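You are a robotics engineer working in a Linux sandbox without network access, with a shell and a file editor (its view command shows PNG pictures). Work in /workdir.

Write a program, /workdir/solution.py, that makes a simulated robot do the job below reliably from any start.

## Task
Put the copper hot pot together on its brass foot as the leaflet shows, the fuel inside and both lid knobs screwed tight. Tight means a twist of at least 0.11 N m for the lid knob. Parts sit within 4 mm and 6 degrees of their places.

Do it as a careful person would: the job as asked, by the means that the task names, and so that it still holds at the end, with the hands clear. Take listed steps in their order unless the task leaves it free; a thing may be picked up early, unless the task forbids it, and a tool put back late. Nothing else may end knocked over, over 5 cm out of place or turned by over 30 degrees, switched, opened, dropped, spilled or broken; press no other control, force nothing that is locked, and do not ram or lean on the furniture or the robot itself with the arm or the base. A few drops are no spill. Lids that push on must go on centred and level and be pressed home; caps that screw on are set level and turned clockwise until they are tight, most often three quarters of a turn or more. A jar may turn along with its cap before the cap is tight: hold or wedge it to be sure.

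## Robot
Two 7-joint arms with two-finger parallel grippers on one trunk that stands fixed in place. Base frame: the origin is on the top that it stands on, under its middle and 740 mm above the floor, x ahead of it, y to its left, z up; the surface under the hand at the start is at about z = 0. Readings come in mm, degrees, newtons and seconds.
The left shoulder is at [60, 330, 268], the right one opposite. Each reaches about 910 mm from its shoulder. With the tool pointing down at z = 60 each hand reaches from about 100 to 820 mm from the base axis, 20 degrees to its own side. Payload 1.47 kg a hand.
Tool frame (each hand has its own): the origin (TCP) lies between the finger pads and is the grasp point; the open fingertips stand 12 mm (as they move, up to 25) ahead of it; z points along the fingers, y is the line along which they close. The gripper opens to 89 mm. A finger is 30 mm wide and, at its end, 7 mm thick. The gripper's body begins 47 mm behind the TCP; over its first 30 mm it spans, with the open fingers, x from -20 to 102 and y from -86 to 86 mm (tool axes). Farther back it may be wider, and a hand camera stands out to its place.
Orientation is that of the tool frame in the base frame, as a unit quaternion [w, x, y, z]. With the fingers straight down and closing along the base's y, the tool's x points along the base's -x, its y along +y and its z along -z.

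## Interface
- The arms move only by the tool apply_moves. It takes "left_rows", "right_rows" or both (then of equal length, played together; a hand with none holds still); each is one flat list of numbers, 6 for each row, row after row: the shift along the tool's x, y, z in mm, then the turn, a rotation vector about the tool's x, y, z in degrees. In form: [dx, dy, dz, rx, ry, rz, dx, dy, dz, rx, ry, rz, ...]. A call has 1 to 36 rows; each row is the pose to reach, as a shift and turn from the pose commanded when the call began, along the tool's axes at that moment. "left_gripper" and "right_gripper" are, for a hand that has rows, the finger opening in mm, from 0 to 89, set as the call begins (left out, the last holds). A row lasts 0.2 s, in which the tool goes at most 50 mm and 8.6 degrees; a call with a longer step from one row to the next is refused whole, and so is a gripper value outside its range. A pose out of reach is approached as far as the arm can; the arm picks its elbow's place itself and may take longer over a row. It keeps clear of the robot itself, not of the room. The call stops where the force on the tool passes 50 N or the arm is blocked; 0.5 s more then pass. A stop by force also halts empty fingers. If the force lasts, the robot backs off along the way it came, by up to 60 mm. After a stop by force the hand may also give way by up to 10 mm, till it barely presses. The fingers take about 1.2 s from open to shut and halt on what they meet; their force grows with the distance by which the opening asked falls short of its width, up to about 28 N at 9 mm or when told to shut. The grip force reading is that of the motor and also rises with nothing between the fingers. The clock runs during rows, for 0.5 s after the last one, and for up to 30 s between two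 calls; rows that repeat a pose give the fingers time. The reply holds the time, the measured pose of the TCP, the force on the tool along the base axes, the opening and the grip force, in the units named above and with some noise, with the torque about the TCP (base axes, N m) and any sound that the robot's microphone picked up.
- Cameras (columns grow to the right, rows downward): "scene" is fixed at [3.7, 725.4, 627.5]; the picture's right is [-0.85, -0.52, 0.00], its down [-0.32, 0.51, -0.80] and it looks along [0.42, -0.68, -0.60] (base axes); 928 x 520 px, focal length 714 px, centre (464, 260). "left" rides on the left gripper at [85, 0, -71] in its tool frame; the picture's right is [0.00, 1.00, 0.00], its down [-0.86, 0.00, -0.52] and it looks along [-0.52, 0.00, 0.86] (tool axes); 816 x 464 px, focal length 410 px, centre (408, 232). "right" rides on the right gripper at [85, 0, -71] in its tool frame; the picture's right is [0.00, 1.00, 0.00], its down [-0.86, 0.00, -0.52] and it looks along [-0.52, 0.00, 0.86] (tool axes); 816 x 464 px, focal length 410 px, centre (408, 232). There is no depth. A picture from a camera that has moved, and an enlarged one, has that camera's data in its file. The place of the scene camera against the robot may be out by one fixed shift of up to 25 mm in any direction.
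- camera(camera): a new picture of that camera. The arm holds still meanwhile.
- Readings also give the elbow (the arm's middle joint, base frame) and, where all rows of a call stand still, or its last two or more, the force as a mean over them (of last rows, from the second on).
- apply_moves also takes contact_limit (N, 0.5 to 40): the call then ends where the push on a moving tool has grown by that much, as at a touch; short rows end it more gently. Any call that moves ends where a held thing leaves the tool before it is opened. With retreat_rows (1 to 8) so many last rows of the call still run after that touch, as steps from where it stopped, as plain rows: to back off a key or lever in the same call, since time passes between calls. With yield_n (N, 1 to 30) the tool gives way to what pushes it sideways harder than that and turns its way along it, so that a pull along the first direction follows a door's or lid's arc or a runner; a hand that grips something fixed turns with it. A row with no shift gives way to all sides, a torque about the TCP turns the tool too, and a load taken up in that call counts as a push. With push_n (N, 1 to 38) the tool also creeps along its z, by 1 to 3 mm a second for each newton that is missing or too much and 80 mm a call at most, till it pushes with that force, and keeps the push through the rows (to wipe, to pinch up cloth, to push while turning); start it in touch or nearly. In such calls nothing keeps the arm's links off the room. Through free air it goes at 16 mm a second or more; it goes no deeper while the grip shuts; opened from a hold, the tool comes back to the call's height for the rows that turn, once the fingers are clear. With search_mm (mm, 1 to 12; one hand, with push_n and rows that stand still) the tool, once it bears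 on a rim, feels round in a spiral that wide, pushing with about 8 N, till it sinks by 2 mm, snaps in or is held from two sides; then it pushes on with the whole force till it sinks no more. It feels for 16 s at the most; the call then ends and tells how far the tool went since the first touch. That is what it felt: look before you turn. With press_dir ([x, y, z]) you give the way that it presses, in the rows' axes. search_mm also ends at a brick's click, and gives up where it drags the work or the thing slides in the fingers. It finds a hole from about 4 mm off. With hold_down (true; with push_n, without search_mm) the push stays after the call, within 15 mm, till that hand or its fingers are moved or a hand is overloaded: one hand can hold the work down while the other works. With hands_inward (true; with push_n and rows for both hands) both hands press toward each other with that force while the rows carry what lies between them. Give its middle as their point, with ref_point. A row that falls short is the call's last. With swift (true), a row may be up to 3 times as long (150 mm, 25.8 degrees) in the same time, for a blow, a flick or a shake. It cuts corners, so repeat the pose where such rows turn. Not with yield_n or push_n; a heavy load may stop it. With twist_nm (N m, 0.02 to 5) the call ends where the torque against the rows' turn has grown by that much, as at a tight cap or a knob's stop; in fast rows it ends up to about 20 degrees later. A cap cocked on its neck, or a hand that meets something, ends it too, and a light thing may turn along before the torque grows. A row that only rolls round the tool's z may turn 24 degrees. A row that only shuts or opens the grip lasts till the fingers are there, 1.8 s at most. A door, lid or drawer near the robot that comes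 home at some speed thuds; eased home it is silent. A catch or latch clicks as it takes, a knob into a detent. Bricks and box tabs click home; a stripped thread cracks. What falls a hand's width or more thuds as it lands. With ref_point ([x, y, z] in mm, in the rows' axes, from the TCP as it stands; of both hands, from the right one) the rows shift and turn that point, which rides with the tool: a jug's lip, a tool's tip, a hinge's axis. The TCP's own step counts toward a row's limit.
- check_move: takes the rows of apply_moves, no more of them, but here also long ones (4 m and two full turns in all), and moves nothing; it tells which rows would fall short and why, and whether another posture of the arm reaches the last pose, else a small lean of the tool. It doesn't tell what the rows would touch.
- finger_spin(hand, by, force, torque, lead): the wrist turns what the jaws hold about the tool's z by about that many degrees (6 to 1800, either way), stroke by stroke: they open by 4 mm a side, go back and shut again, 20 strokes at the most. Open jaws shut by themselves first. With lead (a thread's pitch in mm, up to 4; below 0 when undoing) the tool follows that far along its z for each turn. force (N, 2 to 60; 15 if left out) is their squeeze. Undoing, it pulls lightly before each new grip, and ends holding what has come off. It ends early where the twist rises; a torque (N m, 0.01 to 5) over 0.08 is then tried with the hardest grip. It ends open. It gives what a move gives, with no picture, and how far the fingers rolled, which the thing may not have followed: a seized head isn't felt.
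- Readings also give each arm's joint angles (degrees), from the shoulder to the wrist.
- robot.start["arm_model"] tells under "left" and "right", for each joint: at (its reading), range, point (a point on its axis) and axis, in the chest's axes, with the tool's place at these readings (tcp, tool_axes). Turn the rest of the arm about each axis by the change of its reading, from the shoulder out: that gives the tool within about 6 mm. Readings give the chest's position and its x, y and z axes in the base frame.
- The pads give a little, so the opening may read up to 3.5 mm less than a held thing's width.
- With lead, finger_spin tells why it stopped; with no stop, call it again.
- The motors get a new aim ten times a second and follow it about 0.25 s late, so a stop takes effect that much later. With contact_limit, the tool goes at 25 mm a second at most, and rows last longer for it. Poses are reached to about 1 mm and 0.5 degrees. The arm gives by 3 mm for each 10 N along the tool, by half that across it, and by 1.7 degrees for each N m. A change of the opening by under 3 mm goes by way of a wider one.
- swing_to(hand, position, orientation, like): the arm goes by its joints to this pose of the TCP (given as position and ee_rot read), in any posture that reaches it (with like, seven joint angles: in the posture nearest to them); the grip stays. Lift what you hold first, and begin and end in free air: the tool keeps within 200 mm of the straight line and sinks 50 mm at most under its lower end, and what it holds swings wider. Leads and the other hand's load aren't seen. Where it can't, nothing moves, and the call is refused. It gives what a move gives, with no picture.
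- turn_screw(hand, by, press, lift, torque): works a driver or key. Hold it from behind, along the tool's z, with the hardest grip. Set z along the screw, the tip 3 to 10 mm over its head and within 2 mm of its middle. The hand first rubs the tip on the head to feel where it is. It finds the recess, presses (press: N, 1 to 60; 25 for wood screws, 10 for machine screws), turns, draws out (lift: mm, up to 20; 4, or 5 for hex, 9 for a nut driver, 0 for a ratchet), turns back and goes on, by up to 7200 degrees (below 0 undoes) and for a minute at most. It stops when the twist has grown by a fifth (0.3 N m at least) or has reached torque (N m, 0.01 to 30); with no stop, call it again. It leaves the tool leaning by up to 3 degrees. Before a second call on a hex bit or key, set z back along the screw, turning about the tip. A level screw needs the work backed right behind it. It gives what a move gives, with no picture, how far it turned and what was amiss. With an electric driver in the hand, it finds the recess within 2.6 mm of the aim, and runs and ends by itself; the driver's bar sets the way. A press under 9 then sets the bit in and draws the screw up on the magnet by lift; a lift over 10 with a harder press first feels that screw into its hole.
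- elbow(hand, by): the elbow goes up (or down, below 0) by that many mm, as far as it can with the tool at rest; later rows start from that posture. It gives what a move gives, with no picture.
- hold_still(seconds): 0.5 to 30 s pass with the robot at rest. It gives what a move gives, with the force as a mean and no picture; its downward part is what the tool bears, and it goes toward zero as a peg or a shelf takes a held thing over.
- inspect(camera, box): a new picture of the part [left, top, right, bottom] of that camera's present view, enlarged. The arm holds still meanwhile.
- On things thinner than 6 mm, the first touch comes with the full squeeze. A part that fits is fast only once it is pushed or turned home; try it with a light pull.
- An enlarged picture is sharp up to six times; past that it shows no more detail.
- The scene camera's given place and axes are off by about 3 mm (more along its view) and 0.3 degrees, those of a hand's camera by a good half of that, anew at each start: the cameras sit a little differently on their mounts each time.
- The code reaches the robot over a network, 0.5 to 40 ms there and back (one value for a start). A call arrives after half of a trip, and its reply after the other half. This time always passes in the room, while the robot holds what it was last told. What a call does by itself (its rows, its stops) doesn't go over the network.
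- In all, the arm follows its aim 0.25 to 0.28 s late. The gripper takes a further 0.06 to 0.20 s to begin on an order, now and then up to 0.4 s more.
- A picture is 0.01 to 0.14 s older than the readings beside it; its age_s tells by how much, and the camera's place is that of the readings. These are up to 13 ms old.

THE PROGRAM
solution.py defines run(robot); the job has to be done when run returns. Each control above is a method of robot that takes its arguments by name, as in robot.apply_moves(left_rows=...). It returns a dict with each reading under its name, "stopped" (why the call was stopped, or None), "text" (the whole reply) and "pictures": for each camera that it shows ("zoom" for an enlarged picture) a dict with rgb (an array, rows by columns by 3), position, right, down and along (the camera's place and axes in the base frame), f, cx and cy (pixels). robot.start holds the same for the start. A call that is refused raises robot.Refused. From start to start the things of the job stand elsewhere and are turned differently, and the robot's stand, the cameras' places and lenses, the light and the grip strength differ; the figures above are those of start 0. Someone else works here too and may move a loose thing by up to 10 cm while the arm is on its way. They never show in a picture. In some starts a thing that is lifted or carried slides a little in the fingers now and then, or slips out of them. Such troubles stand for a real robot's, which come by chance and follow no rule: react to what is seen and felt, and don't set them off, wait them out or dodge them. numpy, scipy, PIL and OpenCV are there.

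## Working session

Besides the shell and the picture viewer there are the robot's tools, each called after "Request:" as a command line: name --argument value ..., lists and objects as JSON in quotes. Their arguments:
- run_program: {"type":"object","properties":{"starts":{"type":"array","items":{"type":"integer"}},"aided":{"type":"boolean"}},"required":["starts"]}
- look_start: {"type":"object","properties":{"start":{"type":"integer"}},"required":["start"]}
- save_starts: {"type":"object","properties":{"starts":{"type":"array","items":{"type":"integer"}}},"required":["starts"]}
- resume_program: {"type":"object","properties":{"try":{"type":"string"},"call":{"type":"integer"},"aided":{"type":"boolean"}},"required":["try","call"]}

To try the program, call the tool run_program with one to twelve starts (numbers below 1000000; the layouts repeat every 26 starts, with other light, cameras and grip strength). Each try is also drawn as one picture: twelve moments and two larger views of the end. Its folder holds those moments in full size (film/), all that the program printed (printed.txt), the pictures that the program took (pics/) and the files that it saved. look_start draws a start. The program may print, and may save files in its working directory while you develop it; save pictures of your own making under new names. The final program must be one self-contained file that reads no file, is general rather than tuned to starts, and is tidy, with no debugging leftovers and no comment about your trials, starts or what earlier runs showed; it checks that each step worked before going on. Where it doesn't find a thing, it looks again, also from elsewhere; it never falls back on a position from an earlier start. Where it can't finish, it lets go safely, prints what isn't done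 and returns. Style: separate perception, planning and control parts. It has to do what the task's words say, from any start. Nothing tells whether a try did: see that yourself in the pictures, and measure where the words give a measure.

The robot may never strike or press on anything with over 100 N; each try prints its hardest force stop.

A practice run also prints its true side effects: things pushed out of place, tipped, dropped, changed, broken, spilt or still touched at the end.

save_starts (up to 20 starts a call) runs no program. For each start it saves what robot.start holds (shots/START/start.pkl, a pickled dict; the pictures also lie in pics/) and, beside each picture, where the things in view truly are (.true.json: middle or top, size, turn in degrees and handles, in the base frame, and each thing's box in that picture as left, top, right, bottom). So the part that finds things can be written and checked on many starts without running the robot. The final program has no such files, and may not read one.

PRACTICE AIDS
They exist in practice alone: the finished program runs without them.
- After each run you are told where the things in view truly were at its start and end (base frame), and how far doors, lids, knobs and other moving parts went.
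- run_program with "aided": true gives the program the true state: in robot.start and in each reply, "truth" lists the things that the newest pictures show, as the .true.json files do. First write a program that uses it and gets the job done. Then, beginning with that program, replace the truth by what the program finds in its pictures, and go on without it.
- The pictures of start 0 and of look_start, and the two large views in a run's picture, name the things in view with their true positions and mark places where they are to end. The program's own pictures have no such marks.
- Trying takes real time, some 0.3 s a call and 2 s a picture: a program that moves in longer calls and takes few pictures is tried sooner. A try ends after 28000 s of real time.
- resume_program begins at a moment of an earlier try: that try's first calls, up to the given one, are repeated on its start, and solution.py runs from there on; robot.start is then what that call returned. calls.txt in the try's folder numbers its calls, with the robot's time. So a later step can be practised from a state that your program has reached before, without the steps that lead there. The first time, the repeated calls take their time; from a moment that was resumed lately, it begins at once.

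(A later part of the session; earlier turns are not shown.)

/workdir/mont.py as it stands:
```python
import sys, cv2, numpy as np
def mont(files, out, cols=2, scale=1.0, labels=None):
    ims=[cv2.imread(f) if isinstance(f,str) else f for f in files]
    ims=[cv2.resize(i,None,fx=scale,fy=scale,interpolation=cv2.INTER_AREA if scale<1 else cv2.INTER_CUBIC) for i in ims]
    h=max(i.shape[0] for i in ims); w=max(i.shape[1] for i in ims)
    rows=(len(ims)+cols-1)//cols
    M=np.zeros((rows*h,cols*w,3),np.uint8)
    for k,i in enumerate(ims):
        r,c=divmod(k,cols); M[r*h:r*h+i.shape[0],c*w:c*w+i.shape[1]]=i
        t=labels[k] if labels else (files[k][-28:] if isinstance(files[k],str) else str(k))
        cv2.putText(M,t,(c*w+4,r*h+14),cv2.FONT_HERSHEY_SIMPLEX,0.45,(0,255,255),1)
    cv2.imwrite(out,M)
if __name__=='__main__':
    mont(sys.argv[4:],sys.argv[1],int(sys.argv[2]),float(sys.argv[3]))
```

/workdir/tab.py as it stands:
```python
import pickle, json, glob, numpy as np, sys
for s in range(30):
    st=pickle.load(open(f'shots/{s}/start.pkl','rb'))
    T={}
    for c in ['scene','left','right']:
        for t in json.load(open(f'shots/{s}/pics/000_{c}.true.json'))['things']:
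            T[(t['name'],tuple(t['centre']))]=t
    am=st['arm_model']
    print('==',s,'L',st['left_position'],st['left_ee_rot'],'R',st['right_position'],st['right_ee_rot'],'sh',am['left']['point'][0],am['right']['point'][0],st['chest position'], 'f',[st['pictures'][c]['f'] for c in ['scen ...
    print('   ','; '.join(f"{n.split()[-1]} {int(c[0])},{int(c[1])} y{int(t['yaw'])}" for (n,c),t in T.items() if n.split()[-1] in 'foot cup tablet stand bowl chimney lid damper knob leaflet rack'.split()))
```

```bash
cd /workdir && cat src/20_fit.py src/40_plan.py src/50_arm.py
```

```text
# ======================================================================================
# Perception: pictures, and fitting rims to them
# ======================================================================================

def sample(image, pixels):
    """Bilinear look-up; zero outside the picture."""
    grid = (pixels.reshape(-1, pixels.shape[-2], 2) - 0.5).astype(np.float32)
    values = cv2.remap(image, grid[..., 0], grid[..., 1], cv2.INTER_LINEAR)
    return values.reshape(pixels.shape[:-1] + image.shape[2:])


def hidden_by_body(points, eye, body):
    """Which sight lines cross the body: each is cut with the cones of its profile."""
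    to_body = body.pose.inverse()
    start = to_body(points)
    length = np.linalg.norm(to_body(eye) - start, axis=1, keepdims=True)
    way = (to_body(eye) - start) / length
    r0, z0 = np.array(body.shape.profile, float).T
    r1, z1 = np.roll(r0, -1), np.roll(z0, -1)
    z1 = np.where(z1 == z0, z1 + 0.01, z1)
    slope = (r1 - r0) / (z1 - z0)
    radius, growth = r0 + slope * (start[:, 2:] - z0), slope * way[:, 2:]
    a = (way[:, :2] ** 2).sum(1, keepdims=True) - growth ** 2
    b = (start[:, :2] * way[:, :2]).sum(1, keepdims=True) - radius * growth
    c = (start[:, :2] ** 2).sum(1, keepdims=True) - radius ** 2
    hidden = np.zeros(len(points), bool)
    with np.errstate(invalid="ignore", divide="ignore"):
        for sign in (1, -1):
            t = (sign * np.sqrt(b * b - a * c) - b) / a
            share = (start[:, 2:] + t * way[:, 2:] - z0) / (z1 - z0)
            hidden |= ((t > 0.8) & (t < length) & (share >= 0) & (share <= 1)).any(1)
    return hidden


def hidden_by_boxes(points, eye, boxes):
    way = (eye - points)[:, None] + 1e-9
    low, high = ((boxes[:, i] - points[:, None]) / way for i in (0, 1))
    enter, leave = np.minimum(low, high).max(2), np.maximum(low, high).min(2)
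    return ((enter < leave) & (leave > 0) & (enter < 1)).any(1)


def edge_directions(along_x, along_y, floor):
    """Edges of a colour gradient as doubled-angle vectors, whose length levels off at 1."""
    xx, yy, xy = ((a * b).sum(2) for a, b in ((along_x, along_x), (along_y, along_y), (along_x, along_y)))
    return np.dstack([xx - yy, 2 * xy]) / (xx + yy + floor ** 2)[..., None]


def doubled(normals):
    x, y = normals[..., 0], normals[..., 1]
    return np.stack([x * x - y * y, 2 * x * y], -1)


class View:
    """A hand camera's picture, with the hand as it stood."""

    def __init__(self, picture, mount, tool, opening):
        self.rgb = picture["rgb"]
        self.focal = picture["f"]
        self.centre = np.array([picture["cx"], picture["cy"]])
        self.size = np.array(self.rgb.shape[1::-1])
        self.camera = tool @ mount
        self.tool = tool
        self.opening = opening

    def project(self, points):
        local = (points - self.camera.p) @ self.camera.R
        return self.centre + self.focal * local[..., :2] / np.maximum(local[..., 2:], 1.0)

    def scale(self, point):
        """Pixels to a millimetre at that point."""
        return self.focal / max((point - self.camera.p) @ self.camera.axis, 1.0)

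    def sees(self, points, bodies=()):
        pixels = self.project(points)
        seen = ((pixels > 4) & (pixels < self.size - 4)).all(1)
        to_tool = self.tool.inverse()
        seen &= ~hidden_by_boxes(to_tool(points), to_tool(self.camera.p), finger_boxes(self.opening))
        for body in bodies:
            seen &= ~hidden_by_body(points, self.camera.p, body)
        return seen

    def normals(self, points, tangents):
        along = unit(self.project(points + 0.1 * tangents) - self.project(points))
        return np.stack([along[..., 1], -along[..., 0]], -1)

    @cached_property
    def tones(self):
        return cv2.GaussianBlur(np.sqrt(self.rgb.astype(np.float32) / 255), (0, 0), 1.0)

    @cached_property
    def gradient(self):
        return tuple(cv2.Sobel(self.tones, cv2.CV_32F, i, 1 - i, scale=1 / 8) for i in (1, 0))

    @cached_property
    def edge_floor(self):
        """The gradient that stands clear of this picture's grain."""
        along_x, along_y = (g[::3, ::3] for g in self.gradient)
        return max(0.003, 2.5 * float(np.median(np.sqrt((along_x ** 2 + along_y ** 2).sum(2)))))

    @cached_property
    def directions(self):
        return edge_directions(*self.gradient, self.edge_floor)

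    def nearest_edges(self, pixels, normals, reach):
        """The subpixel edge along each normal, and whether there is one."""
        steps = np.arange(-reach - 0.25, reach + 0.26, 0.25)
        line = pixels[:, None] + steps[:, None] * normals[:, None]
        along_x, along_y = (sample(g, line) for g in self.gradient)
        nx, ny = normals[:, None, :1], normals[:, None, 1:]
        across = np.linalg.norm(along_x * nx + along_y * ny, axis=2)
        askew = np.linalg.norm(along_x * ny - along_y * nx, axis=2)
        peak = np.zeros(across.shape, bool)
        peak[:, 1:-1] = (across[:, 1:-1] >= across[:, :-2]) & (across[:, 1:-1] > across[:, 2:])
        peak &= (across > 0.7 * self.edge_floor) & (askew < 0.5 * across)
        merit = peak * np.sqrt(across) * np.exp(-0.5 * (steps / (0.7 * reach)) ** 2)
        return pixels + steps[merit.argmax(1)][:, None] * normals, peak.any(1)


def rim_points(shape):
    """Points and tangents on the shape's rims, in its own frame."""
    points, tangents = [], []
    for radius, height in shape.rims:
        angles = np.linspace(0, 360, int(np.clip(3 * radius, 48, 120)), endpoint=False)
        points.append(radius * heading(angles) + height * UP)
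        tangents.append(heading(angles + 90))
    return np.concatenate(points), np.concatenate(tangents)


def visible_rims(view, shape, pose, others):
    points, tangents = rim_points(shape)
    seen = view.sees(pose(points), [Body(shape, pose), *others])
    return points[seen], tangents[seen]


@dataclass
class Fit:
    """A fitted pose; support is the share of the rim points in sight that lie on an edge."""
    pose: Pose
    support: float
    points: int


def grid(*ranges):
    return np.stack(np.meshgrid(*ranges, indexing="ij"), -1).reshape(-1, len(ranges))


def span(half, step):
    count = int(round(half / step))
    return np.arange(-count, count + 1) * step


def best_shifts(view, shape, pose, others, shifts, step, count=1):
    """Those of the shifts, a few steps apart, that best lay the rims along the picture's edges."""
    points, tangents = visible_rims(view, shape, pose, others)
    if len(points) < 12:
        return []
    thin = slice(None, None, 1 + len(points) // 160)
    points, tangents = pose(points[thin]), tangents[thin] @ pose.R.T
    blur = max(0.45 * step * view.scale(pose.p), 0.3)
    field = cv2.GaussianBlur(view.directions, (0, 0), blur)
    wanted = doubled(view.normals(points, tangents))
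    scores = (sample(field, view.project(points + shifts[:, None])) * wanted).sum(2).mean(1)
    found = []
    for _ in range(count):
        best = scores.argmax()
        found.append((float(scores[best]), pose.shifted(shifts[best])))
        scores[np.linalg.norm(shifts - shifts[best], axis=1) < 2.5 * step] = -1
    return found


class RimEdges:
    """The picture's edges next to a part's rims; tells how far a pose lies off them."""

    def __init__(self, view, shape, pose, others, reach):
        points, tangents = visible_rims(view, shape, pose, others)
        self.view, self.in_sight = view, len(points)
        self.scale = view.scale(pose(UP * shape.height))
        self.points, self.edges, self.normals = points, np.zeros((0, 2)), np.zeros((0, 2))
        if len(points):
            normals = view.normals(pose(points), tangents @ pose.R.T)
            edges, found = view.nearest_edges(view.project(pose(points)), normals, max(reach * self.scale, 1.5))
            self.points, self.edges, self.normals = points[found], edges[found], normals[found]

    def gaps(self, pose):
        return ((self.view.project(pose(self.points)) - self.edges) * self.normals).sum(1) / self.scale

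    def hits(self, pose):
        return int((abs(self.gaps(pose)) < max(0.3, 0.8 / self.scale)).sum())


def refine(view, shape, pose, others, slack, frame=np.eye(3)):
    """Least-squares fit of the rims to the nearest edges.

    slack tells how freely the part may shift along, and turn about, each axis of frame.
    """
    slack = np.array(slack, float)
    free = slack > 0
    pivot = pose(UP * shape.height)

    def moved(values):
        change = np.zeros(6)
        change[free] = values
        return pose.turned(turn(frame @ change[3:]), pivot).shifted(frame @ change[:3])

    values = np.zeros(free.sum())
    for reach in (0.9, 0.7, 0.5, 0.5):
        edges = RimEdges(view, shape, moved(values), others, reach)
        if len(edges.points) < 12:
            return Fit(pose, 0.0, edges.in_sight)
        values = least_squares(lambda v: np.r_[edges.gaps(moved(v)) / 0.12, v / slack[free]],
                               values, loss="soft_l1", max_nfev=8).x
    return Fit(moved(values), edges.hits(moved(values)) / edges.in_sight, edges.in_sight)


def best_fit(fits, pose):
    return max(fits, key=lambda fit: fit.support, default=Fit(pose, 0.0, 0))


def fit_standing(view, shape, guess, others=(), search=8.0, slack=(5, 5, 1, 0, 0, 0)):
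    """Locate an upright part that stands within search of the guess."""
    step = max(search / 16, 0.5)
    fits = []
    for _, rough in best_shifts(view, shape, guess, others, grid(span(search, step), span(search, step), [0]), step, 3):
        near = grid(span(step + 0.5, 0.5), span(step + 0.5, 0.5), span(min(2 * slack[2], 3), 1.0))
        for _, close in best_shifts(view, shape, rough, others, near, 0.5):
            fits.append(refine(view, shape, close, others, slack))
    return best_fit(fits, guess)


def fit_held(view, shape, guess, others=(), search=3.0, swing=0.0):
    """Locate a part between the fingers, where it can slide along the pads and swing about them."""
    frame = view.tool.R
    pivot = view.tool(UP * (fingertip_reach(view.opening) - 5))
    shifts = grid(span(search, 0.75), span(0.75, 0.75), span(search, 0.75)) @ frame.T
    rough = [found for angle in span(swing, 3.0)
             for found in best_shifts(view, shape, guess.turned(turn(frame[:, 1] * angle), pivot), others, shifts, 0.75, 2)]
    rough.sort(key=lambda found: -found[0])
    return best_fit([refine(view, shape, pose, others, (3, 1, 3, 2, 4, 0), frame) for _, pose in rough[:4]], guess)


def fit_mount(views, shape, poses, mount):
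    """The camera's pose on the hand that makes several views of one standing part agree."""
    edges = [RimEdges(view, shape, pose, (), 0.5) for view, pose in zip(views, poses)]
    middle = np.mean([pose.p for pose in poses], 0)

    def unpack(values):
        return mount @ Pose(values[:3], turn(values[3:6])), upright([values[6], values[7], 0])

    def gaps(values):
        trial, pose = unpack(values)
        for view in views:
            view.camera = view.tool @ trial
        return np.concatenate([e.gaps(pose) / 0.3 for e in edges] + [values[:6] / (0.5, 0.5, 0.5, 0.05, 0.05, 0.05)])

    values = least_squares(gaps, np.r_[np.zeros(6), middle[:2]], loss="soft_l1").x
    return *unpack(values), 0.3 * float(np.median(abs(gaps(values))))


# ======================================================================================
# Planning
# ======================================================================================

def tool_yaw(pose):
    return azimuth(pose.R[:, 1]) + 90


def arc_path(base, start, goal, step=35.0):
    """Poses that go round the arm's base, turning the wrist the way that stays in its range."""
    ends = []
    for pose in (start, goal):
        bearing = azimuth(pose.p - base)
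        lean = rotation_vector(tool_down(tool_yaw(pose)).T @ pose.R)
        ends.append([level_distance(pose.p, base), bearing, pose.p[2], bearing + wrap(tool_yaw(pose) - bearing), *lean])
    first, last = np.array(ends)
    change = abs(last - first)
    length = np.linalg.norm([change[0], max(first[0], last[0]) * np.radians(change[1]), change[2]])
    count = int(max(1, np.ceil(length / step), np.ceil(np.linalg.norm(change[3:]) / 7)))
    return [Pose(base + radius * heading(bearing) + z * UP, tool_down(yaw) @ turn(lean))
            for radius, bearing, z, yaw, *lean in np.linspace(first, last, count + 1)[1:]]


def viewpoint(point, distance, yaw, lean=0.0):
    """The tool pose that has the point in the middle of the picture at that distance."""
    axes = tool_down(yaw, lean)
    return Pose(point - axes @ CAMERA_MOUNT(distance * UP), axes)


# ======================================================================================
# Control: one arm
# ======================================================================================

class Arm:
    def __init__(self, robot, name, readings):
        self.robot = robot
        self.name = name
        self.readings = readings
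        self.base = np.array([*robot.start["arm_model"][name]["point"][0][:2], 0.0])
        self.lens = robot.start["pictures"][name]
        self.mount = CAMERA_MOUNT

    def call(self, control, **arguments):
        reply = getattr(self.robot, control)(**arguments)
        self.readings.update(reply)
        return reply

    def reading(self, key):
        return self.readings[f"{self.name}_{key}"]

    @property
    def tool(self):
        w, x, y, z = self.reading("ee_rot")
        return Pose(self.reading("position"), Rotation.from_quat([x, y, z, w]).as_matrix())

    @property
    def opening(self):
        return float(self.reading("grip_width"))

    def rows(self, poses):
        to_tool = self.tool.inverse()
        steps = [to_tool @ pose for pose in poses]
        return [float(v) for step in steps for v in (*step.p, *rotation_vector(step.R))]

    def follow(self, poses, opening=None, **options):
        if opening is not None:
            options[f"{self.name}_gripper"] = float(np.clip(opening, 0, MAX_OPENING))
        for first in range(0, len(poses), 20):
            reply = self.call("apply_moves", **{f"{self.name}_rows": self.rows(poses[first:first + 20])}, **options)
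            if reply["stopped"]:
                return reply["stopped"]
        return None

    def line(self, goal, step=35.0, **options):
        start = self.tool
        rotation = rotation_vector(goal.R @ start.R.T)
        count = int(max(1, np.ceil(np.linalg.norm(goal.p - start.p) / step), np.ceil(np.linalg.norm(rotation) / 7)))
        shares = np.arange(1, count + 1) / count
        return self.follow([Pose(start.p + s * (goal.p - start.p), turn(s * rotation) @ start.R) for s in shares], **options)

    def arc(self, goal, **options):
        return self.follow(arc_path(self.base, self.tool, goal), **options)

    def grip(self, opening):
        return self.follow([self.tool], opening)

    def wait(self, seconds=0.5):
        return self.call("hold_still", seconds=seconds)

    def look(self, point=None, radius=None):
        if point is None:
            picture = self.call("camera", camera=self.name)["pictures"][self.name]
        else:
            height, width = self.lens["rgb"].shape[:2]
            *offset, depth = (self.tool @ self.mount).inverse()(point)
            half = np.clip(self.lens["f"] * radius / depth, height / 12, height / 2) * np.array([width / height, 1])
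            middle = np.clip((self.lens["cx"], self.lens["cy"]) + self.lens["f"] * np.array(offset) / depth, half, (width, height) - half)
            box = [int(round(v)) for v in (*(middle - half), *(middle + half))]
            picture = self.call("inspect", camera=self.name, box=box)["pictures"]["zoom"]
        return View(picture, self.mount, self.tool, self.opening)
```

```bash
cd /workdir && cat dev/x3.py dev/x6.py dev/env.py dev/show.py; ls runs; python3 tab.py | head -60
```

```text
import pickle
np.set_printoptions(precision=2,suppress=True,linewidth=160)
LOG=[]
def T(rd,name,i=0): return [t for t in rd['truth'] if t['name']==name][i]
def FT(a): return f"p {a.tool.p} w {a.opening} g {a.reading('finger_force')} F {a.reading('ft_force')} T {a.reading('wrist_torque')}"
def settle(a,goal,n=4,tol=0.25):
    o=[]
    for i in range(n):
        e=a.tool.p-goal.p; o.append(e)
        if np.linalg.norm(e)<tol: break
        a.line(goal)
    print('  settle',*o,a.tool.p-goal.p,rotation_vector(a.tool.R@goal.R.T))
def keep(tag,v): LOG.append((tag,v.rgb,v.focal,v.centre,v.camera.p,v.camera.R,v.tool.p,v.tool.R,v.opening)); return v
def calib(a,c):
    az=azimuth(c-a.base); V=[];F=[]
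    for rel,d in ((-90,220),(0,320),(90,220)):
        a.arc(viewpoint(c+14*UP,d,az+rel)); a.wait(); v=a.look(c+14*UP,85); V.append(v); F.append(fit_standing(v,FOOT,upright(c)).pose)
    a.mount,p,s=fit_mount(V,FOOT,F,a.mount); print('mount',a.mount.p,rotation_vector(CAMERA_MOUNT.R.T@a.mount.R),p.p,s); return p
def pick(a,sh,c,yaw,w,tipz,off=0,op=None):
    a.arc(Pose([*a.tool.p[:2],260],a.tool.R))
    g=viewpoint(c+sh.height*UP,max(200,2.9*sh.radius),yaw); a.arc(Pose([*g.p[:2],260],g.R),opening=89); a.line(g)
    f=fit_standing(keep(('pre',sh.name),a.look(c+sh.height*UP*.7,sh.radius+18)),sh,upright(c)); print(sh.name,f.pose.p,f.support)
    c=f.pose.p*[1,1,0]
    g=Pose(c+UP*(tipz+fingertip_reach(w)),tool_down(yaw)); g=g.shifted(g.R[:,1]*off)
    a.line(g.shifted(UP*(sh.height-tipz+12)),opening=op or w+16); settle(a,g.shifted(UP*(sh.height-tipz+12)),2)
    print(a.line(g,step=10,contact_limit=4)); settle(a,g); a.wait(1); print(' before',FT(a))
    a.grip(0); print(' gripped',FT(a)); held=a.tool.inverse()@upright(c)
    a.line(a.tool.shifted(UP*40),step=15); a.wait(1); print(' lifted',FT(a))
    return inhand(a,sh,held)
def inhand(a,sh,held):
    p=a.tool@held
    f=fit_held(keep(('held',sh.name),a.look(p(UP*sh.height*.6),max(sh.radius,sh.height*.5)+12)),sh,p,swing=3); h=a.tool.inverse()@f.pose
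    print(' held',h.p,h.p-held.p,h.axis,round(f.support,2),f.points); return h
def place(a,sh,held,tgt,yaw,hover=18,op=None):
    a.line(Pose([*a.tool.p[:2],300],a.tool.R))
    a.arc(Pose([*(tgt[:2]-(tool_down(yaw)@held.p)[:2]),300],tool_down(yaw)))
    def goal(held):
        R=tool_down(yaw); R=turn_between(R@held.axis,UP)@R
        return Pose(tgt-R@held.p,R)
    a.line(goal(held).shifted(UP*hover)); held=inhand(a,sh,held); g=goal(held); settle(a,g.shifted(UP*hover))
    a.wait(1); print(' hover',FT(a))
    print(a.line(g.shifted(-UP*(4 if sh is not TABLET else 0)),step=2,contact_limit=4)); print(' down',(a.tool@held).p-tgt,FT(a)); a.wait(1); print(' ',FT(a))
    if sh is KNOB: return held
    a.grip(op or a.opening+14); a.line(a.tool.shifted(UP*70),step=15)
    a.line(viewpoint(tgt+sh.height*UP,max(200,2.9*sh.radius),yaw),opening=89)
    f=fit_standing(keep(('post',sh.name),a.look(tgt+sh.height*UP*.7,sh.radius+18)),sh,upright(tgt),slack=(5,5,5,2,2,0)); print(' placed',f.pose.p,f.pose.tilt,f.support,[t for t in a.readings['truth'] if t['name']==sh.name])
    return f.pose
def run(robot):
    rd=dict(robot.start); L,R=Arm(robot,'left',rd),Arm(robot,'right',rd); tr=dict(rd)
    C=lambda sh,i=0: np.array(T(tr,sh.name,i)['centre'])*[1,1,0]
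    R.arc(Pose([330,-520,330],tool_down(-40)))
    foot=calib(L,C(FOOT)).p
    h=pick(L,CUP,C(CUP),30,52,12); p=place(L,CUP,h,foot+4*UP,0)
    h=pick(L,TABLET,C(TABLET),-140,39,10.5); place(L,TABLET,h,foot+UP*(p.p[2]+22.8-10.5),0)
    h=pick(L,STAND,C(STAND),120,4.5,42,off=43,op=24); p=place(L,STAND,h,foot+4*UP,0,hover=30)
    h=pick(L,BOWL,C(BOWL),0,41,63.5); p=place(L,BOWL,h,foot+56*UP,-100)
    h=pick(L,CHIMNEY,C(CHIMNEY),0,42,52); p=place(L,CHIMNEY,h,p.p+62.3*UP,0)
    pickle.dump(LOG,open('log.pkl','wb'))

def resume(robot):
    st={'pictures':{h:dict(rgb=np.zeros((464,816,3)),f=410.2,cx=408,cy=232) for h in ('left','right')},'arm_model':{'left':{'point':[[60,330,0]]},'right':{'point':[[60,-330,0]]}}}
    robot.start['pictures']=st['pictures']; robot.start.setdefault('arm_model',st['arm_model'])
    rd=dict(robot.start); L,R=Arm(robot,'left',rd),Arm(robot,'right',rd); L.wait()
    L.mount=CAMERA_MOUNT@Pose([-0.1,-1.5,-0.93],turn([0.2,0.08,0.08])); R.mount=CAMERA_MOUNT@Pose([0.4,0.3,-0.2],turn([-0.04,-0.26,0.05]))
    return L,R
def run(robot):
    L,R=resume(robot)
    lid=np.array([221.9,51.7,106.2]); stud=lid+65*heading(-86); h=Pose([0.74,0.19,34.42],np.diag([1,-1,-1.]))
    def S(tag,r): print(tag,r['stopped'],(R.tool@h).p-stud,'yaw %.1f'%tool_yaw(R.tool),R.opening,R.reading('ft_force'),r.get('right_mean force'),R.reading('wrist_torque'),[l for l in r['text'].split('\n') if not l.startswith(('left','right','chest','time'))])
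    def K(): print([ (t['name'][-5:],t['centre'],t['yaw'],t['tilt']) for t in R.call('inspect',camera='right',box=[208,200,608,426])['truth'] if t['name'] in('lid knob','ring lid','copper chimney')])
    def roll(by,n,**kw):
        rows=[]
        for i in range(1,n+1): rows+=[0,0,0,0,0,by*i/n]
        return R.call('apply_moves',right_rows=[float(v) for v in rows],**kw)
    S('push3',R.call('apply_moves',right_rows=[0.]*6*15,push_n=3))
    S('push6',R.call('apply_moves',right_rows=[0.]*6*15,push_n=6))
    if (R.tool@h).p[2]-stud[2]>14: S('search',R.call('apply_moves',right_rows=[0.]*6*5,push_n=6,search_mm=2))
    K()
    r=roll(30,5,push_n=3,twist_nm=0.06); S('turn',r)
    for k in range(16):
        R.grip(33); R.line(Pose([*stud[:2],stud[2]+11.3+35],tool_down(-86+30))); R.grip(0); S('regrip',R.wait())
        r=roll(60,8,push_n=2,twist_nm=0.06); S('turn',r); K()
        if r['stopped']: break
    for k in range(12):
        r=roll(2,1); r=R.wait(); tq=[R.wait()['right_wrist_torque'][2] for i in range(4)]; S('step %.3f'%np.mean(tq),r)
        if abs(np.mean(tq))>0.2: break
    K(); R.grip(40); R.line(R.tool.shifted(UP*60)); K()
import sys,time,glob,pickle; sys.path.insert(0,'/workdir/dev')
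from show import load,gam,mont
for f in sorted(glob.glob('/workdir/src/*.py')): exec(compile(open(f).read(),f,'exec'))
np.set_printoptions(precision=2,suppress=True,linewidth=160)
def toview(l):
    tag,rgb,f,c,cp,cR,tp,tR,w=l[:9]; tool=Pose(tp,tR)
    return View(dict(rgb=rgb,f=f,cx=c[0],cy=c[1]),tool.inverse()@Pose(cp,cR),tool,w)
def overlay(v,pts,k=1,col=(0,255,255),im=None,r=14):
    if im is None: im=cv2.resize(gam(v.rgb),None,fx=k,fy=k,interpolation=cv2.INTER_CUBIC)
    for u in v.project(np.asarray(pts).reshape(-1,3)):
        if abs(u).max()<5000: cv2.circle(im,tuple(int(x) for x in np.round((u*k-0.5)*16)),r,col,-1,cv2.LINE_AA,4)
    return im
def crop(im,v,p,k,half):
    u=(v.project(p)*k).astype(int); im=cv2.copyMakeBorder(im,2*half,2*half,2*half,2*half,cv2.BORDER_CONSTANT); u+=2*half
    return im[u[1]-half:u[1]+half,u[0]-half:u[0]+half]
import sys,pickle,cv2,numpy as np
sys.path.insert(0,'/workdir')
from mont import mont
def load(run): return pickle.load(open(f'/workdir/runs/{run}/log.pkl','rb'))
def gam(rgb,g=0.7): return (255*(rgb[:,:,::-1]/255.)**g).astype(np.uint8)
def showlog(run,out,cols=3,scale=0.7,sel=lambda t:True):
    L=[l for l in load(run) if sel(l[0])]
    mont([gam(l[1]) for l in L],out,cols,scale,[str(l[0]) for l in L])
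003_start4
004_start4
005_start4
006_start4
007_start4
008_start4
009_start4
010_start4
011_start4
== 0 L [408.7, 217.1, 288.2] [0.0, 0.0, 1.0, 0.0] R [475.3, -138.8, 245.4] [0.0, 0.0, 1.0, 0.0] sh [60.0, 330.0, 0.0] [60.0, -330.0, 0.0] [0.2, 0.1, 268.0] f [714.3, 410.2, 410.2]
    foot 190,57 y-102; cup 440,10 y-129; tablet 453,141 y174; stand 453,333 y91; bowl 288,282 y-179; chimney 347,126 y37; lid 278,-136 y-88; damper 413,-218 y-106; knob 399,-69 y67; knob 352,50 y-157; leaflet 632,48 y-89; rack 346,-439 y-90
== 1 L [338.8, 461.4, 345.7] [0.0, 0.0, 1.0, 0.0] R [462.4, 19.3, 280.5] [0.0, 0.0, 1.0, 0.0] sh [60.0, 330.0, 0.0] [60.0, -330.0, 0.0] [-0.0, -0.2, 268.1] f [601.7, 410.2, 410.2]
    foot 269,268 y-97; cup 231,438 y-178; tablet 416,515 y31; stand 373,628 y83; bowl 173,602 y-24; chimney 358,418 y81; lid 201,57 y26; damper 412,94 y-31; knob 473,421 y127; knob 559,82 y-118; rack 346,-139 y-90; leaflet 634,375 y-91
== 2 L [355.9, 541.1, 344.9] [0.0, 0.0, 1.0, 0.0] R [389.9, 37.4, 296.5] [0.0, 0.0, 1.0, 0.0] sh [60.0, 330.0, 0.0] [60.0, -330.0, 0.0] [-0.1, -0.0, 268.0] f [714.3, 410.2, 410.2]
    foot 222,370 y-99; cup 406,488 y89; tablet 395,355 y-126; stand 403,587 y81; bowl 221,584 y-155; chimney 422,273 y111; lid 180,165 y90; damper 307,122 y-167; knob 370,24 y65; knob 310,214 y13; rack 296,-139 y-90; leaflet 576,363 y-91
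== 3 L [68.5, 730.6, 275.8] [0.0, 0.0, 1.0, 0.0] R [462.7, 5.5, 235.1] [0.0, 0.0, 1.0, 0.0] sh [60.0, 330.0, 0.0] [60.0, -330.0, 0.0] [0.1, 0.1, 267.9] f [575.2, 410.2, 410.2]
    foot 221,383 y-93; cup 379,562 y75; tablet 253,548 y-2; stand 408,670 y82; bowl 101,591 y121; chimney 340,235 y-26; lid 201,90 y-180; damper 441,216 y-79; knob 376,435 y-94; knob 358,115 y-82; rack 296,-89 y-90
== 4 L [426.3, 180.0, 242.9] [0.0, 0.0, 1.0, 0.0] R [422.7, -188.1, 240.4] [0.0, -0.001, 1.0, 0.0] sh [60.0, 330.0, 0.0] [60.0, -330.0, 0.0] [0.1, 0.1, 267.9] f [607.8, 410.2, 410.2]
    foot 222,51 y161; cup 387,238 y6; tablet 488,-118 y90; stand 461,337 y89; bowl 226,259 y14; chimney 385,103 y-5; lid 327,-240 y-59; damper 370,-13 y-4; knob 551,-204 y-3; knob 435,34 y-34; leaflet 629,84 y-88; rack 346,-439 y-90
== 5 L [376.9, 269.0, 311.4] [0.0, 0.0, 1.0, 0.0] R [453.9, -90.2, 240.0] [0.0, 0.0, 1.0, 0.0] sh [60.0, 330.0, 0.0] [60.0, -330.0, 0.0] [-0.1, 0.0, 268.0] f [714.3, 410.2, 410.2]
    foot 277,83 y-68; cup 424,227 y103; tablet 466,154 y-178; stand 454,322 y87; bowl 245,308 y32; chimney 436,-27 y44; lid 288,-118 y-86; damper 427,-152 y-71; knob 494,-135 y-95; knob 455,-291 y43; leaflet 634,83 y-88
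== 6 L [440.5, 270.8, 246.0] [0.0, -0.001, 1.0, 0.0] R [430.8, -169.1, 265.1] [0.0, 0.0, 1.0, 0.0] sh [60.0, 330.0, 0.0] [60.0, -330.0, 0.0] [0.0, -0.2, 267.9] f [562.7, 410.2, 410.2]
    foot 234,46 y76; cup 468,159 y68; tablet 422,84 y87; stand 442,308 y-77; bowl 237,261 y166; chimney 559,-226 y-97; lid 271,-211 y97; damper 430,-69 y176; knob 418,-1 y-82; knob 347,-90 y-169; leaflet 630,70 y-90
== 7 L [389.8, 249.6, 281.7] [0.0, 0.0, 1.0, 0.0] R [364.1, -144.2, 319.0] [0.0, 0.0, 1.0, 0.0] sh [60.0, 330.0, 0.0] [60.0, -330.0, 0.0] [0.0, 0.0, 268.0] f [714.3, 410.2, 410.2]
    foot 298,70 y-90; cup 464,164 y-126; tablet 445,85 y79; stand 446,288 y77; bowl 243,268 y-24; chimney 368,-93 y-29; lid 188,-128 y-12; damper 479,-26 y-70; knob 524,-196 y-146; knob 400,-199 y146; leaflet 635,114 y-89
== 8 L [545.7, 336.5, 244.1] [0.001, -0.001, 1.0, 0.0] R [365.8, -140.1, 311.0] [0.0, 0.0, 1.0, 0.0] sh [60.0, 330.0, 0.0] [60.0, -330.0, 0.0] [0.1, 0.1, 267.9] f [714.3, 410.2, 410.2]
    foot 265,66 y-96; cup 451,179 y-111; tablet 478,71 y83; stand 451,287 y104; bowl 272,293 y-3; chimney 404,101 y90; lid 249,-245 y73; damper 393,-30 y-179; knob 274,-94 y54; knob 434,-302 y166; leaflet 633,52 y-91; leaflet 609,655 y-90
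== 9 L [401.7, 529.6, 328.0] [0.0, 0.0, 1.0, 0.0] R [454.6, 87.4, 250.3] [0.0, 0.0, 1.0, 0.0] sh [60.0, 330.0, 0.0] [60.0, -330.0, 0.0] [0.2, -0.1, 268.2] f [714.3, 410.2, 410.2]
    foot 338,256 y-92; cup 482,309 y99; tablet 353,392 y-92; stand 403,503 y106; bowl 207,546 y160; chimney 238,125 y-173; lid 330,-34 y-9; damper 313,118 y7; knob 456,-35 y-118; knob 390,108 y-119; leaflet 634,278 y-91
== 10 L [446.4, 122.2, 245.2] [0.0, 0.0, 1.0, 0.0] R [519.0, -323.2, 258.3] [0.0, 0.0, 1.0, 0.0] sh [60.0, 330.0, 0.0] [60.0, -330.0, 0.0] [-0.2, 0.1, 268.0] f [714.3, 410.2, 410.2]
    foot 140,-4 y-96; cup 447,176 y82; tablet 439,89 y-61; stand 451,323 y-10; bowl 262,218 y47; chimney 416,6 y-141; lid 238,-210 y82; damper 516,-292 y61; knob 391,-233 y-152; knob 453,-111 y-170; leaflet 630,70 y-90; leaflet 630,-645 y-90
== 11 L [349.6, 537.2, 341.8] [0.0, 0.0, 1.0, 0.0] R [525.9, 21.9, 276.0] [0.0, 0.0, 1.0, 0.0] sh [60.0, 330.0, 0.0] [60.0, -330.0, 0.0] [-0.2, 0.1, 267.9] f [714.3, 410.2, 410.2]
    foot 284,268 y-97; cup 441,371 y91; tablet 421,238 y-127; stand 421,515 y106; bowl 221,490 y-125; chimney 424,34 y178; lid 262,41 y170; damper 454,138 y-157; knob 444,-60 y159; knob 532,25 y-15; leaflet 630,270 y-90
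== 12 L [411.0, 491.7, 303.4] [0.0, 0.0, 1.0, 0.0] R [462.7, 12.0, 340.6] [0.0, 0.0, 1.0, 0.0] sh [60.0, 330.0, 0.0] [60.0, -330.0, 0.0] [-0.0, -0.1, 268.1] f [563.8, 410.2, 410.2]
    foot 261,359 y-102; cup 423,473 y-99; tablet 489,402 y-165; stand 442,596 y21; bowl 198,580 y48; chimney 466,327 y-179; lid 296,141 y18; damper 394,326 y93; knob 386,9 y-6; knob 463,216 y151; leaflet 630,339 y-89; rack 346,-139 y-90
== 13 L [379.2, 265.6, 346.0] [0.0, -0.001, 1.0, 0.0] R [378.4, -100.9, 301.2] [0.0, -0.001, 1.0, 0.0] sh [60.0, 330.0, 0.0] [60.0, -330.0, 0.0] [0.1, -0.1, 267.9] f [714.3, 410.2, 410.2]
    foot 308,74 y146; cup 477,197 y102; tablet 468,66 y-68; stand 444,318 y88; bowl 239,291 y104; chimney 471,-12 y-123; lid 303,-127 y-90; damper 342,-273 y11; knob 479,-99 y-40; knob 475,-245 y74; leaflet 630,70 y-90
== 14 L [68.3, 730.4, 344.9] [0.0, 0.0, 1.0, 0.0] R [484.1, 81.1, 243.1] [0.0, 0.0, 1.0, 0.0] sh [60.0, 330.0, 0.0] [60.0, -330.0, 0.0] [-0.0, 0.1, 268.1] f [584.0, 410.2, 410.2]
    foot 283,409 y-106; cup 467,441 y23; tablet 337,272 y117; stand 459,705 y-27; bowl 218,612 y-98; chimney 359,548 y171; lid 319,136 y87; damper 460,596 y-56; knob 449,283 y73; knob 443,96 y170; rack 346,-89 y-90
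== 15 L [431.5, 167.1, 294.4] [0.0, 0.0, 1.0, 0.0] R [431.1, -168.0, 291.1] [0.0, 0.0, 1.0, 0.0] sh [60.0, 330.0, 0.0] [60.0, -330.0, 0.0] [-0.2, 0.0, 268.1] f [714.3, 410.2, 410.2]
    foot 251,67 y124; cup 406,131 y56; tablet 388,50 y1; stand 486,328 y-89; bowl 336,275 y-3; chimney 469,12 y84; lid 302,-168 y37; damper 456,-141 y92; knob 527,-211 y8; knob 503,-260 y-151; leaflet 633,40 y-88; rack 346,-439 y-90
== 16 L [350.3, 386.3, 344.7] [0.0, 0.0, 1.0, 0.0] R [459.8, 51.8, 262.6] [0.0, 0.0, 1.0, 0.0] sh [60.0, 330.0, 0.0] [60.0, -330.0, 0.0] [0.0, -0.1, 268.0] f [714.3, 410.2, 410.2]
    foot 290,333 y-97; cup 468,332 y44; tablet 434,420 y148; stand 529,595 y6; bowl 221,531 y176; chimney 415,252 y88; lid 304,108 y-161; damper 470,154 y-143; knob 480,63 y170; knob 513,10 y-164; leaflet 630,320 y-90; rack 346,-189 y-90
== 17 L [349.6, 493.9, 252.0] [0.0, 0.0, 1.0, 0.0] R [456.9, 75.0, 248.3] [0.0, 0.0, 1.0, 0.0] sh [60.0, 330.0, 0.0] [60.0, -330.0, 0.0] [-0.1, 0.1, 267.9] f [609.9, 410.2, 410.2]
    foot 287,362 y-85; cup 365,229 y173; tablet 425,501 y173; stand 316,605 y-127; bowl 138,562 y-176; chimney 475,310 y91; lid 189,159 y89; damper 342,104 y13; knob 324,24 y134; knob 391,42 y151; rack 346,-139 y-90; leaflet 627,368 y-92
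== 18 L [197.6, 706.1, 344.5] [0.0, 0.0, 1.0, 0.0] R [390.5, 29.7, 281.4] [0.0, 0.0, 1.0, -0.001] sh [60.0, 330.0, 0.0] [60.0, -330.0, 0.0] [-0.0, 0.2, 267.8] f [705.6, 410.2, 410.2]
    foot 258,198 y-81; cup 454,288 y-56; tablet 408,210 y104; stand 395,425 y92; bowl 236,422 y-101; chimney 433,115 y104; lid 180,-32 y14; damper 523,-186 y-122; knob 481,-69 y-103; knob 340,72 y32; leaflet 632,160 y-89
== 19 L [314.4, 639.5, 283.7] [0.0, 0.0, 1.0, 0.0] R [380.0, -94.4, 307.1] [0.0, 0.0, 1.0, 0.0] sh [60.0, 330.0, 0.0] [60.0, -330.0, 0.0] [-0.1, -0.0, 267.9] f [714.3, 410.2, 410.2]
    foot 213,88 y-57; cup 412,181 y40; tablet 366,9 y-13; stand 463,330 y96; bowl 286,329 y-98; chimney 467,16 y91; lid 298,-225 y-65; damper 474,-238 y-153; knob 377,-53 y59; knob 369,65 y-128
== 20 L [68.3, 730.4, 321.0] [0.0, 0.0, 1.0, 0.0] R [504.8, 50.0, 262.3] [0.0, 0.0, 1.0, 0.0] sh [60.0, 330.0, 0.0] [60.0, -330.0, 0.0] [-0.2, 0.1, 267.8] f [714.3, 410.2, 410.2]
    foot 248,420 y-90; cup 432,509 y102; tablet 407,434 y-10; stand 357,641 y94; bowl 51,571 y-172; chimney 427,339 y84; lid 246,144 y-162; damper 453,126 y-100; knob 263,576 y92; knob 106,426 y38; rack 296,-89 y-90
== 21 L [428.3, 175.4, 302.8] [0.0, 0.0, 1.0, 0.0] R [373.2, -119.1, 302.2] [0.0, 0.0, 1.0, 0.0] sh [60.0, 330.0, 0.0] [60.0, -330.0, 0.0] [-0.0, -0.0, 268.0] f [679.0, 410.2, 410.2]
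    foot 223,73 y-119; cup 431,235 y162; tablet 410,68 y-123; stand 434,382 y-90; bowl 251,277 y-176; chimney 466,-62 y101; lid 245,-155 y-65; damper 409,-146 y-175; knob 422,-339 y68; knob 431,-224 y152; leaflet 638,72 y-90; rack 346,-439 y-90
== 22 L [394.6, 241.8, 300.4] [0.001, -0.001, 1.0, 0.0] R [386.3, -65.8, 281.4] [0.0, 0.0, 1.0, 0.0] sh [60.0, 330.0, 0.0] [60.0, -330.0, 0.0] [-0.0, -0.1, 267.9] f [714.3, 410.2, 410.2]
    foot 249,85 y-157; cup 428,205 y21; tablet 409,43 y9; stand 415,321 y97; bowl 238,295 y0; chimney 474,-27 y85; lid 304,-129 y-91; damper 485,-242 y-51; knob 169,-156 y169; knob 527,-172 y-109; leaflet 630,70 y-90
== 23 L [429.4, 172.4, 279.6] [0.0, 0.0, 1.0, 0.0] R [440.3, -142.4, 284.0] [0.0, 0.0, 1.0, 0.0] sh [60.0, 330.0, 0.0] [60.0, -330.0, 0.0] [-0.1, 0.2, 268.0] f [714.3, 410.2, 410.2]
    foot 191,78 y-61; cup 368,121 y140; tablet 453,51 y86; stand 521,332 y-107; bowl 256,304 y-69; chimney 376,23 y57; lid 260,-167 y-79; damper 408,-60 y-107; knob 478,-199 y153; knob 336,-307 y-176; leaflet 627,-4 y-88; rack 346,-439 y-90
== 24 L [363.4, 391.4, 310.9] [0.0, 0.0, 1.0, 0.0] R [389.0, 45.3, 285.5] [0.0, 0.0, 1.0, 0.0] sh [60.0, 330.0, 0.0] [60.0, -330.0, 0.0] [0.0, 0.1, 267.9] f [714.3, 410.2, 410.2]
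    foot 255,384 y-95; cup 401,377 y14; tablet 407,453 y-63; stand 373,545 y86; bowl 175,610 y-37; chimney 448,167 y167; lid 176,177 y-85; damper 424,264 y-107; knob 327,109 y-23; knob 473,102 y-16; rack 346,-139 y-90; leaflet 630,370 y-90
== 25 L [348.6, 539.6, 343.6] [0.0, 0.0, 1.0, 0.0] R [457.9, 68.0, 257.0] [0.0, 0.0, 1.0, 0.0] sh [60.0, 330.0, 0.0] [60.0, -330.0, 0.0] [-0.1, -0.0, 268.0] f [714.3, 410.2, 410.2]
    foot 272,176 y-101; cup 444,272 y-4; tablet 431,195 y96; stand 398,391 y102; bowl 234,431 y-1; chimney 463,42 y81; lid 238,-38 y-30; damper 400,-158 y-32; knob 406,121 y-119; knob 439,-22 y-61; leaflet 637,223 y-90
== 26 L [391.1, 247.3, 288.9] [0.001, -0.001, 1.0, 0.0] R [455.6, -81.0, 254.6] [0.0, 0.0, 1.0, 0.0] sh [60.0, 330.0, 0.0] [60.0, -330.0, 0.0] [0.0, 0.2, 268.0] f [714.3, 410.2, 410.2]
    cup 440,10 y-129; tablet 453,141 y174; stand 452,334 y91; bowl 288,282 y-179; chimney 347,127 y37; lid 278,-136 y-88; damper 413,-218 y-106; knob 399,-69 y67; knob 352,51 y-157; leaflet 632,48 y-89
== 27 L [68.0, 730.5, 332.7] [0.0, 0.0, 1.0, 0.0] R [387.2, 58.8, 286.2] [0.0, -0.001, 1.0, 0.0] sh [60.0, 330.0, 0.0] [60.0, -330.0, 0.0] [-0.1, 0.2, 268.0] f [594.7, 410.2, 410.2]
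    foot 269,268 y-97; cup 231,438 y-178; tablet 416,515 y31; stand 372,628 y83; bowl 172,602 y-24; chimney 358,418 y81; lid 201,57 y26; damper 412,94 y-31; knob 473,421 y127; knob 559,83 y-118; rack 346,-139 y-90
== 28 L [379.2, 514.3, 342.3] [0.0, 0.0, 1.0, 0.0] R [517.4, 1.9, 283.7] [0.0, 0.0, 1.0, 0.0] sh [60.0, 330.0, 0.0] [60.0, -330.0, 0.0] [0.0, 0.0, 268.0] f [585.7, 410.2, 410.2]
    foot 222,370 y-99; cup 406,488 y89; tablet 395,355 y-126; stand 403,587 y81; bowl 221,584 y-155; chimney 422,273 y111; lid 180,165 y90; damper 307,122 y-167; knob 370,24 y65; knob 310,214 y13; leaflet 576,363 y-91; rack 296,-139 y-90
== 29 L [68.5, 730.3, 344.9] [0.0, 0.0, 1.0, 0.0] R [390.7, 27.7, 334.5] [0.0, 0.0, 1.0, -0.001] sh [60.0, 330.0, 0.0] [60.0, -330.0, 0.0] [-0.1, -0.1, 268.0] f [714.3, 410.2, 410.2]
    foot 221,383 y-93; cup 379,562 y75; tablet 253,548 y-2; stand 408,670 y82; bowl 101,591 y121; chimney 340,235 y-26; lid 201,90 y-180; damper 441,216 y-79; knob 376,435 y-94; knob 358,115 y-82; rack 296,-89 y-90
```

```bash
cd /workdir && ls runs/011_start4 runs/011_start4/film; tail -n 110 runs/011_start4/calls.txt | cut -c1-200; cat runs/011_start4/printed.txt | cut -c1-260 | tail -40
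```

```text
runs/011_start4:
calls.txt
film
film.png
pics
printed.txt
solution.py

runs/011_start4/film:
00_337s.png
01_355s.png
02_375s.png
03_395s.png
04_417s.png
05_439s.png
06_463s.png
07_489s.png
08_515s.png
09_543s.png
10_572s.png
11_581s.png
363 467.3 s apply_moves
364 468.3 s hold_still
365 470.4 s apply_moves
366 470.4 s inspect
367 471.4 s apply_moves
368 473.7 s apply_moves
369 474.9 s apply_moves
370 475.9 s hold_still
371 478.0 s apply_moves
372 478.1 s inspect
373 479.0 s apply_moves
374 481.4 s apply_moves
375 482.5 s apply_moves
376 483.5 s hold_still
377 485.6 s apply_moves
378 485.7 s inspect
379 486.6 s apply_moves
380 489.0 s apply_moves
381 490.1 s apply_moves
382 491.1 s hold_still
383 493.3 s apply_moves
384 493.3 s inspect
385 494.4 s apply_moves
386 496.8 s apply_moves
387 497.9 s apply_moves
388 498.9 s hold_still
389 501.1 s apply_moves
390 501.1 s inspect
391 502.2 s apply_moves
392 504.6 s apply_moves
393 505.9 s apply_moves
394 506.9 s hold_still
395 509.1 s apply_moves
396 509.1 s inspect
397 509.9 s apply_moves
398 510.9 s hold_still
399 511.9 s hold_still
400 512.9 s hold_still
401 513.9 s hold_still
402 514.9 s hold_still
403 515.7 s apply_moves
404 516.7 s hold_still
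405 517.7 s hold_still
406 518.7 s hold_still
407 519.7 s hold_still
408 520.8 s hold_still
409 521.5 s apply_moves
410 522.5 s hold_still
411 523.5 s hold_still
412 524.5 s hold_still
413 525.6 s hold_still
414 526.6 s hold_still
415 527.3 s apply_moves
416 528.3 s hold_still
417 529.4 s hold_still
418 530.4 s hold_still
419 531.4 s hold_still
420 532.4 s hold_still
421 533.1 s apply_moves
422 534.2 s hold_still
423 535.2 s hold_still
424 536.2 s hold_still
425 537.2 s hold_still
426 538.2 s hold_still
427 539.0 s apply_moves
428 540.0 s hold_still
429 541.0 s hold_still
430 542.0 s hold_still
431 543.0 s hold_still
432 544.1 s hold_still
433 544.8 s apply_moves
434 545.8 s hold_still
435 546.9 s hold_still
436 547.9 s hold_still
437 548.9 s hold_still
438 549.9 s hold_still
439 550.6 s apply_moves
440 551.7 s hold_still
441 552.7 s hold_still
442 553.7 s hold_still
443 554.7 s hold_still
444 555.7 s hold_still
445 556.5 s apply_moves
446 557.5 s hold_still
447 558.5 s hold_still
448 559.5 s hold_still
449 560.5 s hold_still
450 561.5 s hold_still
451 562.3 s apply_moves
452 563.3 s hold_still
453 564.3 s hold_still
454 565.3 s hold_still
455 566.4 s hold_still
456 567.4 s hold_still
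457 568.1 s apply_moves
458 569.1 s hold_still
459 570.1 s hold_still
460 571.2 s hold_still
461 572.2 s hold_still
462 573.2 s hold_still
463 573.9 s apply_moves
464 575.0 s hold_still
465 576.0 s hold_still
466 577.0 s hold_still
467 578.0 s hold_still
468 579.0 s hold_still
469 579.0 s inspect
470 580.4 s apply_moves
471 581.4 s apply_moves
472 581.4 s inspect
turn None [-0.49 -0.37 10.98] yaw 244.1 25.0 [-0.2, -0.4, 3.2] None [-0.05, 0.0, -0.01] []
[('imney', [222.0, 51.0, 153.0], -5.0, 0), ('g lid', [223.0, 52.0, 122.0], -87.0, 0), (' knob', [226.0, -13.0, 129.0], 179.0, 0), (' knob', [435.0, 34.0, 13.0], -34.0, 0)]
regrip None [ 0.29 -1.01 12.38] yaw -55.7 24.8 [0.9, -1.2, 0.3] [-0.2, -0.7, 0.08] [-0.01, 0.03, 0.02] []
turn None [-1.09 -0.58 12.28] yaw 244.0 24.8 [-1.5, -0.3, 3.1] None [0.02, 0.0, 0.04] []
[('imney', [222.0, 51.0, 153.0], -5.0, 0), ('g lid', [223.0, 52.0, 122.0], -87.0, 0), (' knob', [226.0, -13.0, 129.0], 118.0, 0), (' knob', [435.0, 34.0, 13.0], -34.0, 0)]
regrip None [-0.45 -0.59 11.38] yaw -55.9 24.8 [0.3, 0.6, 0.0] [0.16, 1.06, 0.62] [0.01, 0.0, 0.0] []
turn None [-1.13 -0.56 11.28] yaw 244.2 24.8 [-0.8, 0.3, -1.3] None [-0.02, 0.01, 0.01] []
[('imney', [222.0, 51.0, 153.0], -5.0, 0), ('g lid', [223.0, 52.0, 122.0], -88.0, 0), (' knob', [226.0, -13.0, 129.0], 58.0, 0), (' knob', [435.0, 34.0, 13.0], -34.0, 0)]
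regrip None [ 0.27 -0.47 11.18] yaw -56.1 24.6 [-0.9, -0.2, 0.3] [-0.48, -0.35, 0.13] [-0.01, 0.03, 0.02] []
turn None [-0.6  -0.22 11.08] yaw 243.8 24.6 [-0.8, -1.9, 3.0] None [-0.01, 0.03, 0.01] []
[('imney', [222.0, 51.0, 153.0], -5.0, 0), ('g lid', [223.0, 52.0, 122.0], -87.0, 0), (' knob', [227.0, -13.0, 128.0], -2.0, 0), (' knob', [435.0, 34.0, 13.0], -34.0, 0)]
regrip None [ 0.37 -0.44 11.88] yaw -55.7 24.8 [0.2, 0.0, -0.1] [0.14, 0.39, 0.49] [0.01, -0.03, 0.01] []
turn None [-0.5  -0.25 11.78] yaw 244.5 24.8 [-0.4, -0.3, 1.8] None [0.02, 0.0, 0.0] []
[('imney', [222.0, 51.0, 153.0], -5.0, 0), ('g lid', [223.0, 52.0, 122.0], -87.0, 0), (' knob', [226.0, -13.0, 128.0], -62.0, 0), (' knob', [435.0, 34.0, 13.0], -34.0, 0)]
regrip None [ 0.75 -0.82 11.38] yaw -56.1 24.7 [0.2, 0.2, 0.2] [-0.08, -0.09, -0.16] [0.02, 0.02, 0.01] []
turn None [-0.64 -0.76 11.28] yaw 243.3 24.7 [-0.3, -1.2, 3.0] None [-0.01, 0.02, 0.06] []
[('imney', [222.0, 51.0, 153.0], -5.0, 0), ('g lid', [223.0, 52.0, 122.0], -87.0, 0), (' knob', [226.0, -13.0, 128.0], -123.0, 0), (' knob', [435.0, 34.0, 13.0], -34.0, 0)]
regrip None [ 0.01 -1.05 13.08] yaw -56.3 24.6 [0.4, 0.6, -0.2] [0.33, 0.4, 0.3] [-0.02, -0.01, 0.0] []
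turn None [-0.56 -0.85 12.88] yaw 243.8 24.6 [0.2, -1.0, -0.6] None [-0.01, -0.01, 0.01] []
[('imney', [222.0, 51.0, 153.0], -5.0, 0), ('g lid', [224.0, 52.0, 122.0], -87.0, 0), (' knob', [227.0, -13.0, 128.0], 177.0, 0), (' knob', [435.0, 34.0, 13.0], -34.0, 0)]
regrip None [ 0.37 -0.14 11.38] yaw -55.6 25.0 [0.1, -0.4, -0.7] [-0.54, -0.62, 0.16] [0.03, -0.01, -0.01] []
turn None [-0.37 -0.   11.28] yaw 244.1 25.0 [0.1, -0.9, 0.8] None [-0.02, -0.03, 0.0] []
[('imney', [222.0, 51.0, 153.0], -5.0, 0), ('g lid', [224.0, 52.0, 122.0], -87.0, 0), (' knob', [227.0, -13.0, 128.0], 117.0, 0), (' knob', [435.0, 34.0, 13.0], -34.0, 0)]
regrip None [ 0.5  -0.71 10.58] yaw -55.9 24.8 [0.6, -0.6, 0.7] [-0.13, -0.42, -0.02] [-0.01, 0.01, -0.04] []
turn None [-0.54 -0.39 10.38] yaw 244.1 24.8 [-0.8, -0.7, 2.4] None [-0.01, 0.02, 0.03] []
[('imney', [222.0, 51.0, 153.0], -5.0, 0), ('g lid', [224.0, 52.0, 122.0], -87.0, 0), (' knob', [227.0, -13.0, 128.0], 57.0, 0), (' knob', [435.0, 34.0, 13.0], -34.0, 0)]
step -0.030 None [-0.56 -0.37 10.38] yaw 242.3 24.8 [0.5, -0.2, -0.5] [-0.32, -0.14, 0.07] [-0.01, -0.01, -0.04] []
step 0.033 None [-0.68 -0.35 10.38] yaw 240.0 24.8 [-0.8, -0.8, -0.2] [-0.02, -0.26, -0.27] [-0.01, 0.0, -0.01] []
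step 0.007 None [-0.69 -0.33 10.38] yaw 238.0 24.8 [-0.5, 0.0, 0.8] [0.19, -0.26, 0.09] [-0.03, 0.02, 0.01] []
step 0.018 None [-0.71 -0.31 10.38] yaw 236.3 24.8 [0.3, 0.5, 0.5] [-0.46, 0.18, 0.03] [-0.02, 0.02, 0.05] []
step -0.015 None [-1.49 -0.45 10.48] yaw 234.0 24.8 [-0.3, -0.1, -0.6] [-0.07, -0.04, -0.04] [-0.01, -0.01, 0.0] []
step 0.015 None [-1.36 -0.53 10.48] yaw 232.0 24.8 [-0.9, 0.0, 0.4] [0.04, -0.2, 0.2] [-0.02, -0.03, 0.01] []
step 0.022 None [-0.51 -0.5  10.38] yaw 230.1 24.8 [-1.0, -1.2, 0.3] [-1.35, -0.85, 0.41] [0.0, 0.0, 0.04] []
step 0.007 None [-0.36 -0.45 10.38] yaw 228.0 24.8 [0.1, -0.3, 0.1] [-0.08, 0.27, 0.16] [0.03, -0.05, -0.03] []
step 0.028 None [-0.44 -0.45 10.38] yaw 226.1 24.8 [0.7, 0.2, -0.4] [-0.51, -0.28, 0.32] [0.02, 0.0, 0.04] []
step 0.022 None [-0.23 -0.19 10.38] yaw 224.0 24.8 [-1.7, -2.9, 2.9] [-1.51, -2.64, 3.25] [-0.02, 0.05, 0.0] []
step 0.023 None [-0.34 -0.07 10.38] yaw 222.3 24.8 [-0.2, -0.3, 2.3] [-0.11, -1.08, 2.84] [-0.04, 0.02, 0.02] []
step 0.007 None [-0.48  0.03 10.38] yaw 220.1 24.8 [-1.0, 0.6, 0.1] [-0.32, 0.43, 0.05] [-0.02, -0.02, 0.0] []
[('imney', [222.0, 51.0, 153.0], -5.0, 0), ('g lid', [224.0, 52.0, 122.0], -87.0, 0), (' knob', [227.0, -13.0, 128.0], 33.0, 0), (' knob', [435.0, 34.0, 13.0], -34.0, 0)]
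[('imney', [222.0, 51.0, 153.0], -5.0, 0), ('g lid', [224.0, 52.0, 122.0], -87.0, 0), (' knob', [227.0, -13.0, 128.0], 33.0, 0), (' knob', [435.0, 34.0, 13.0], -34.0, 0)]
```

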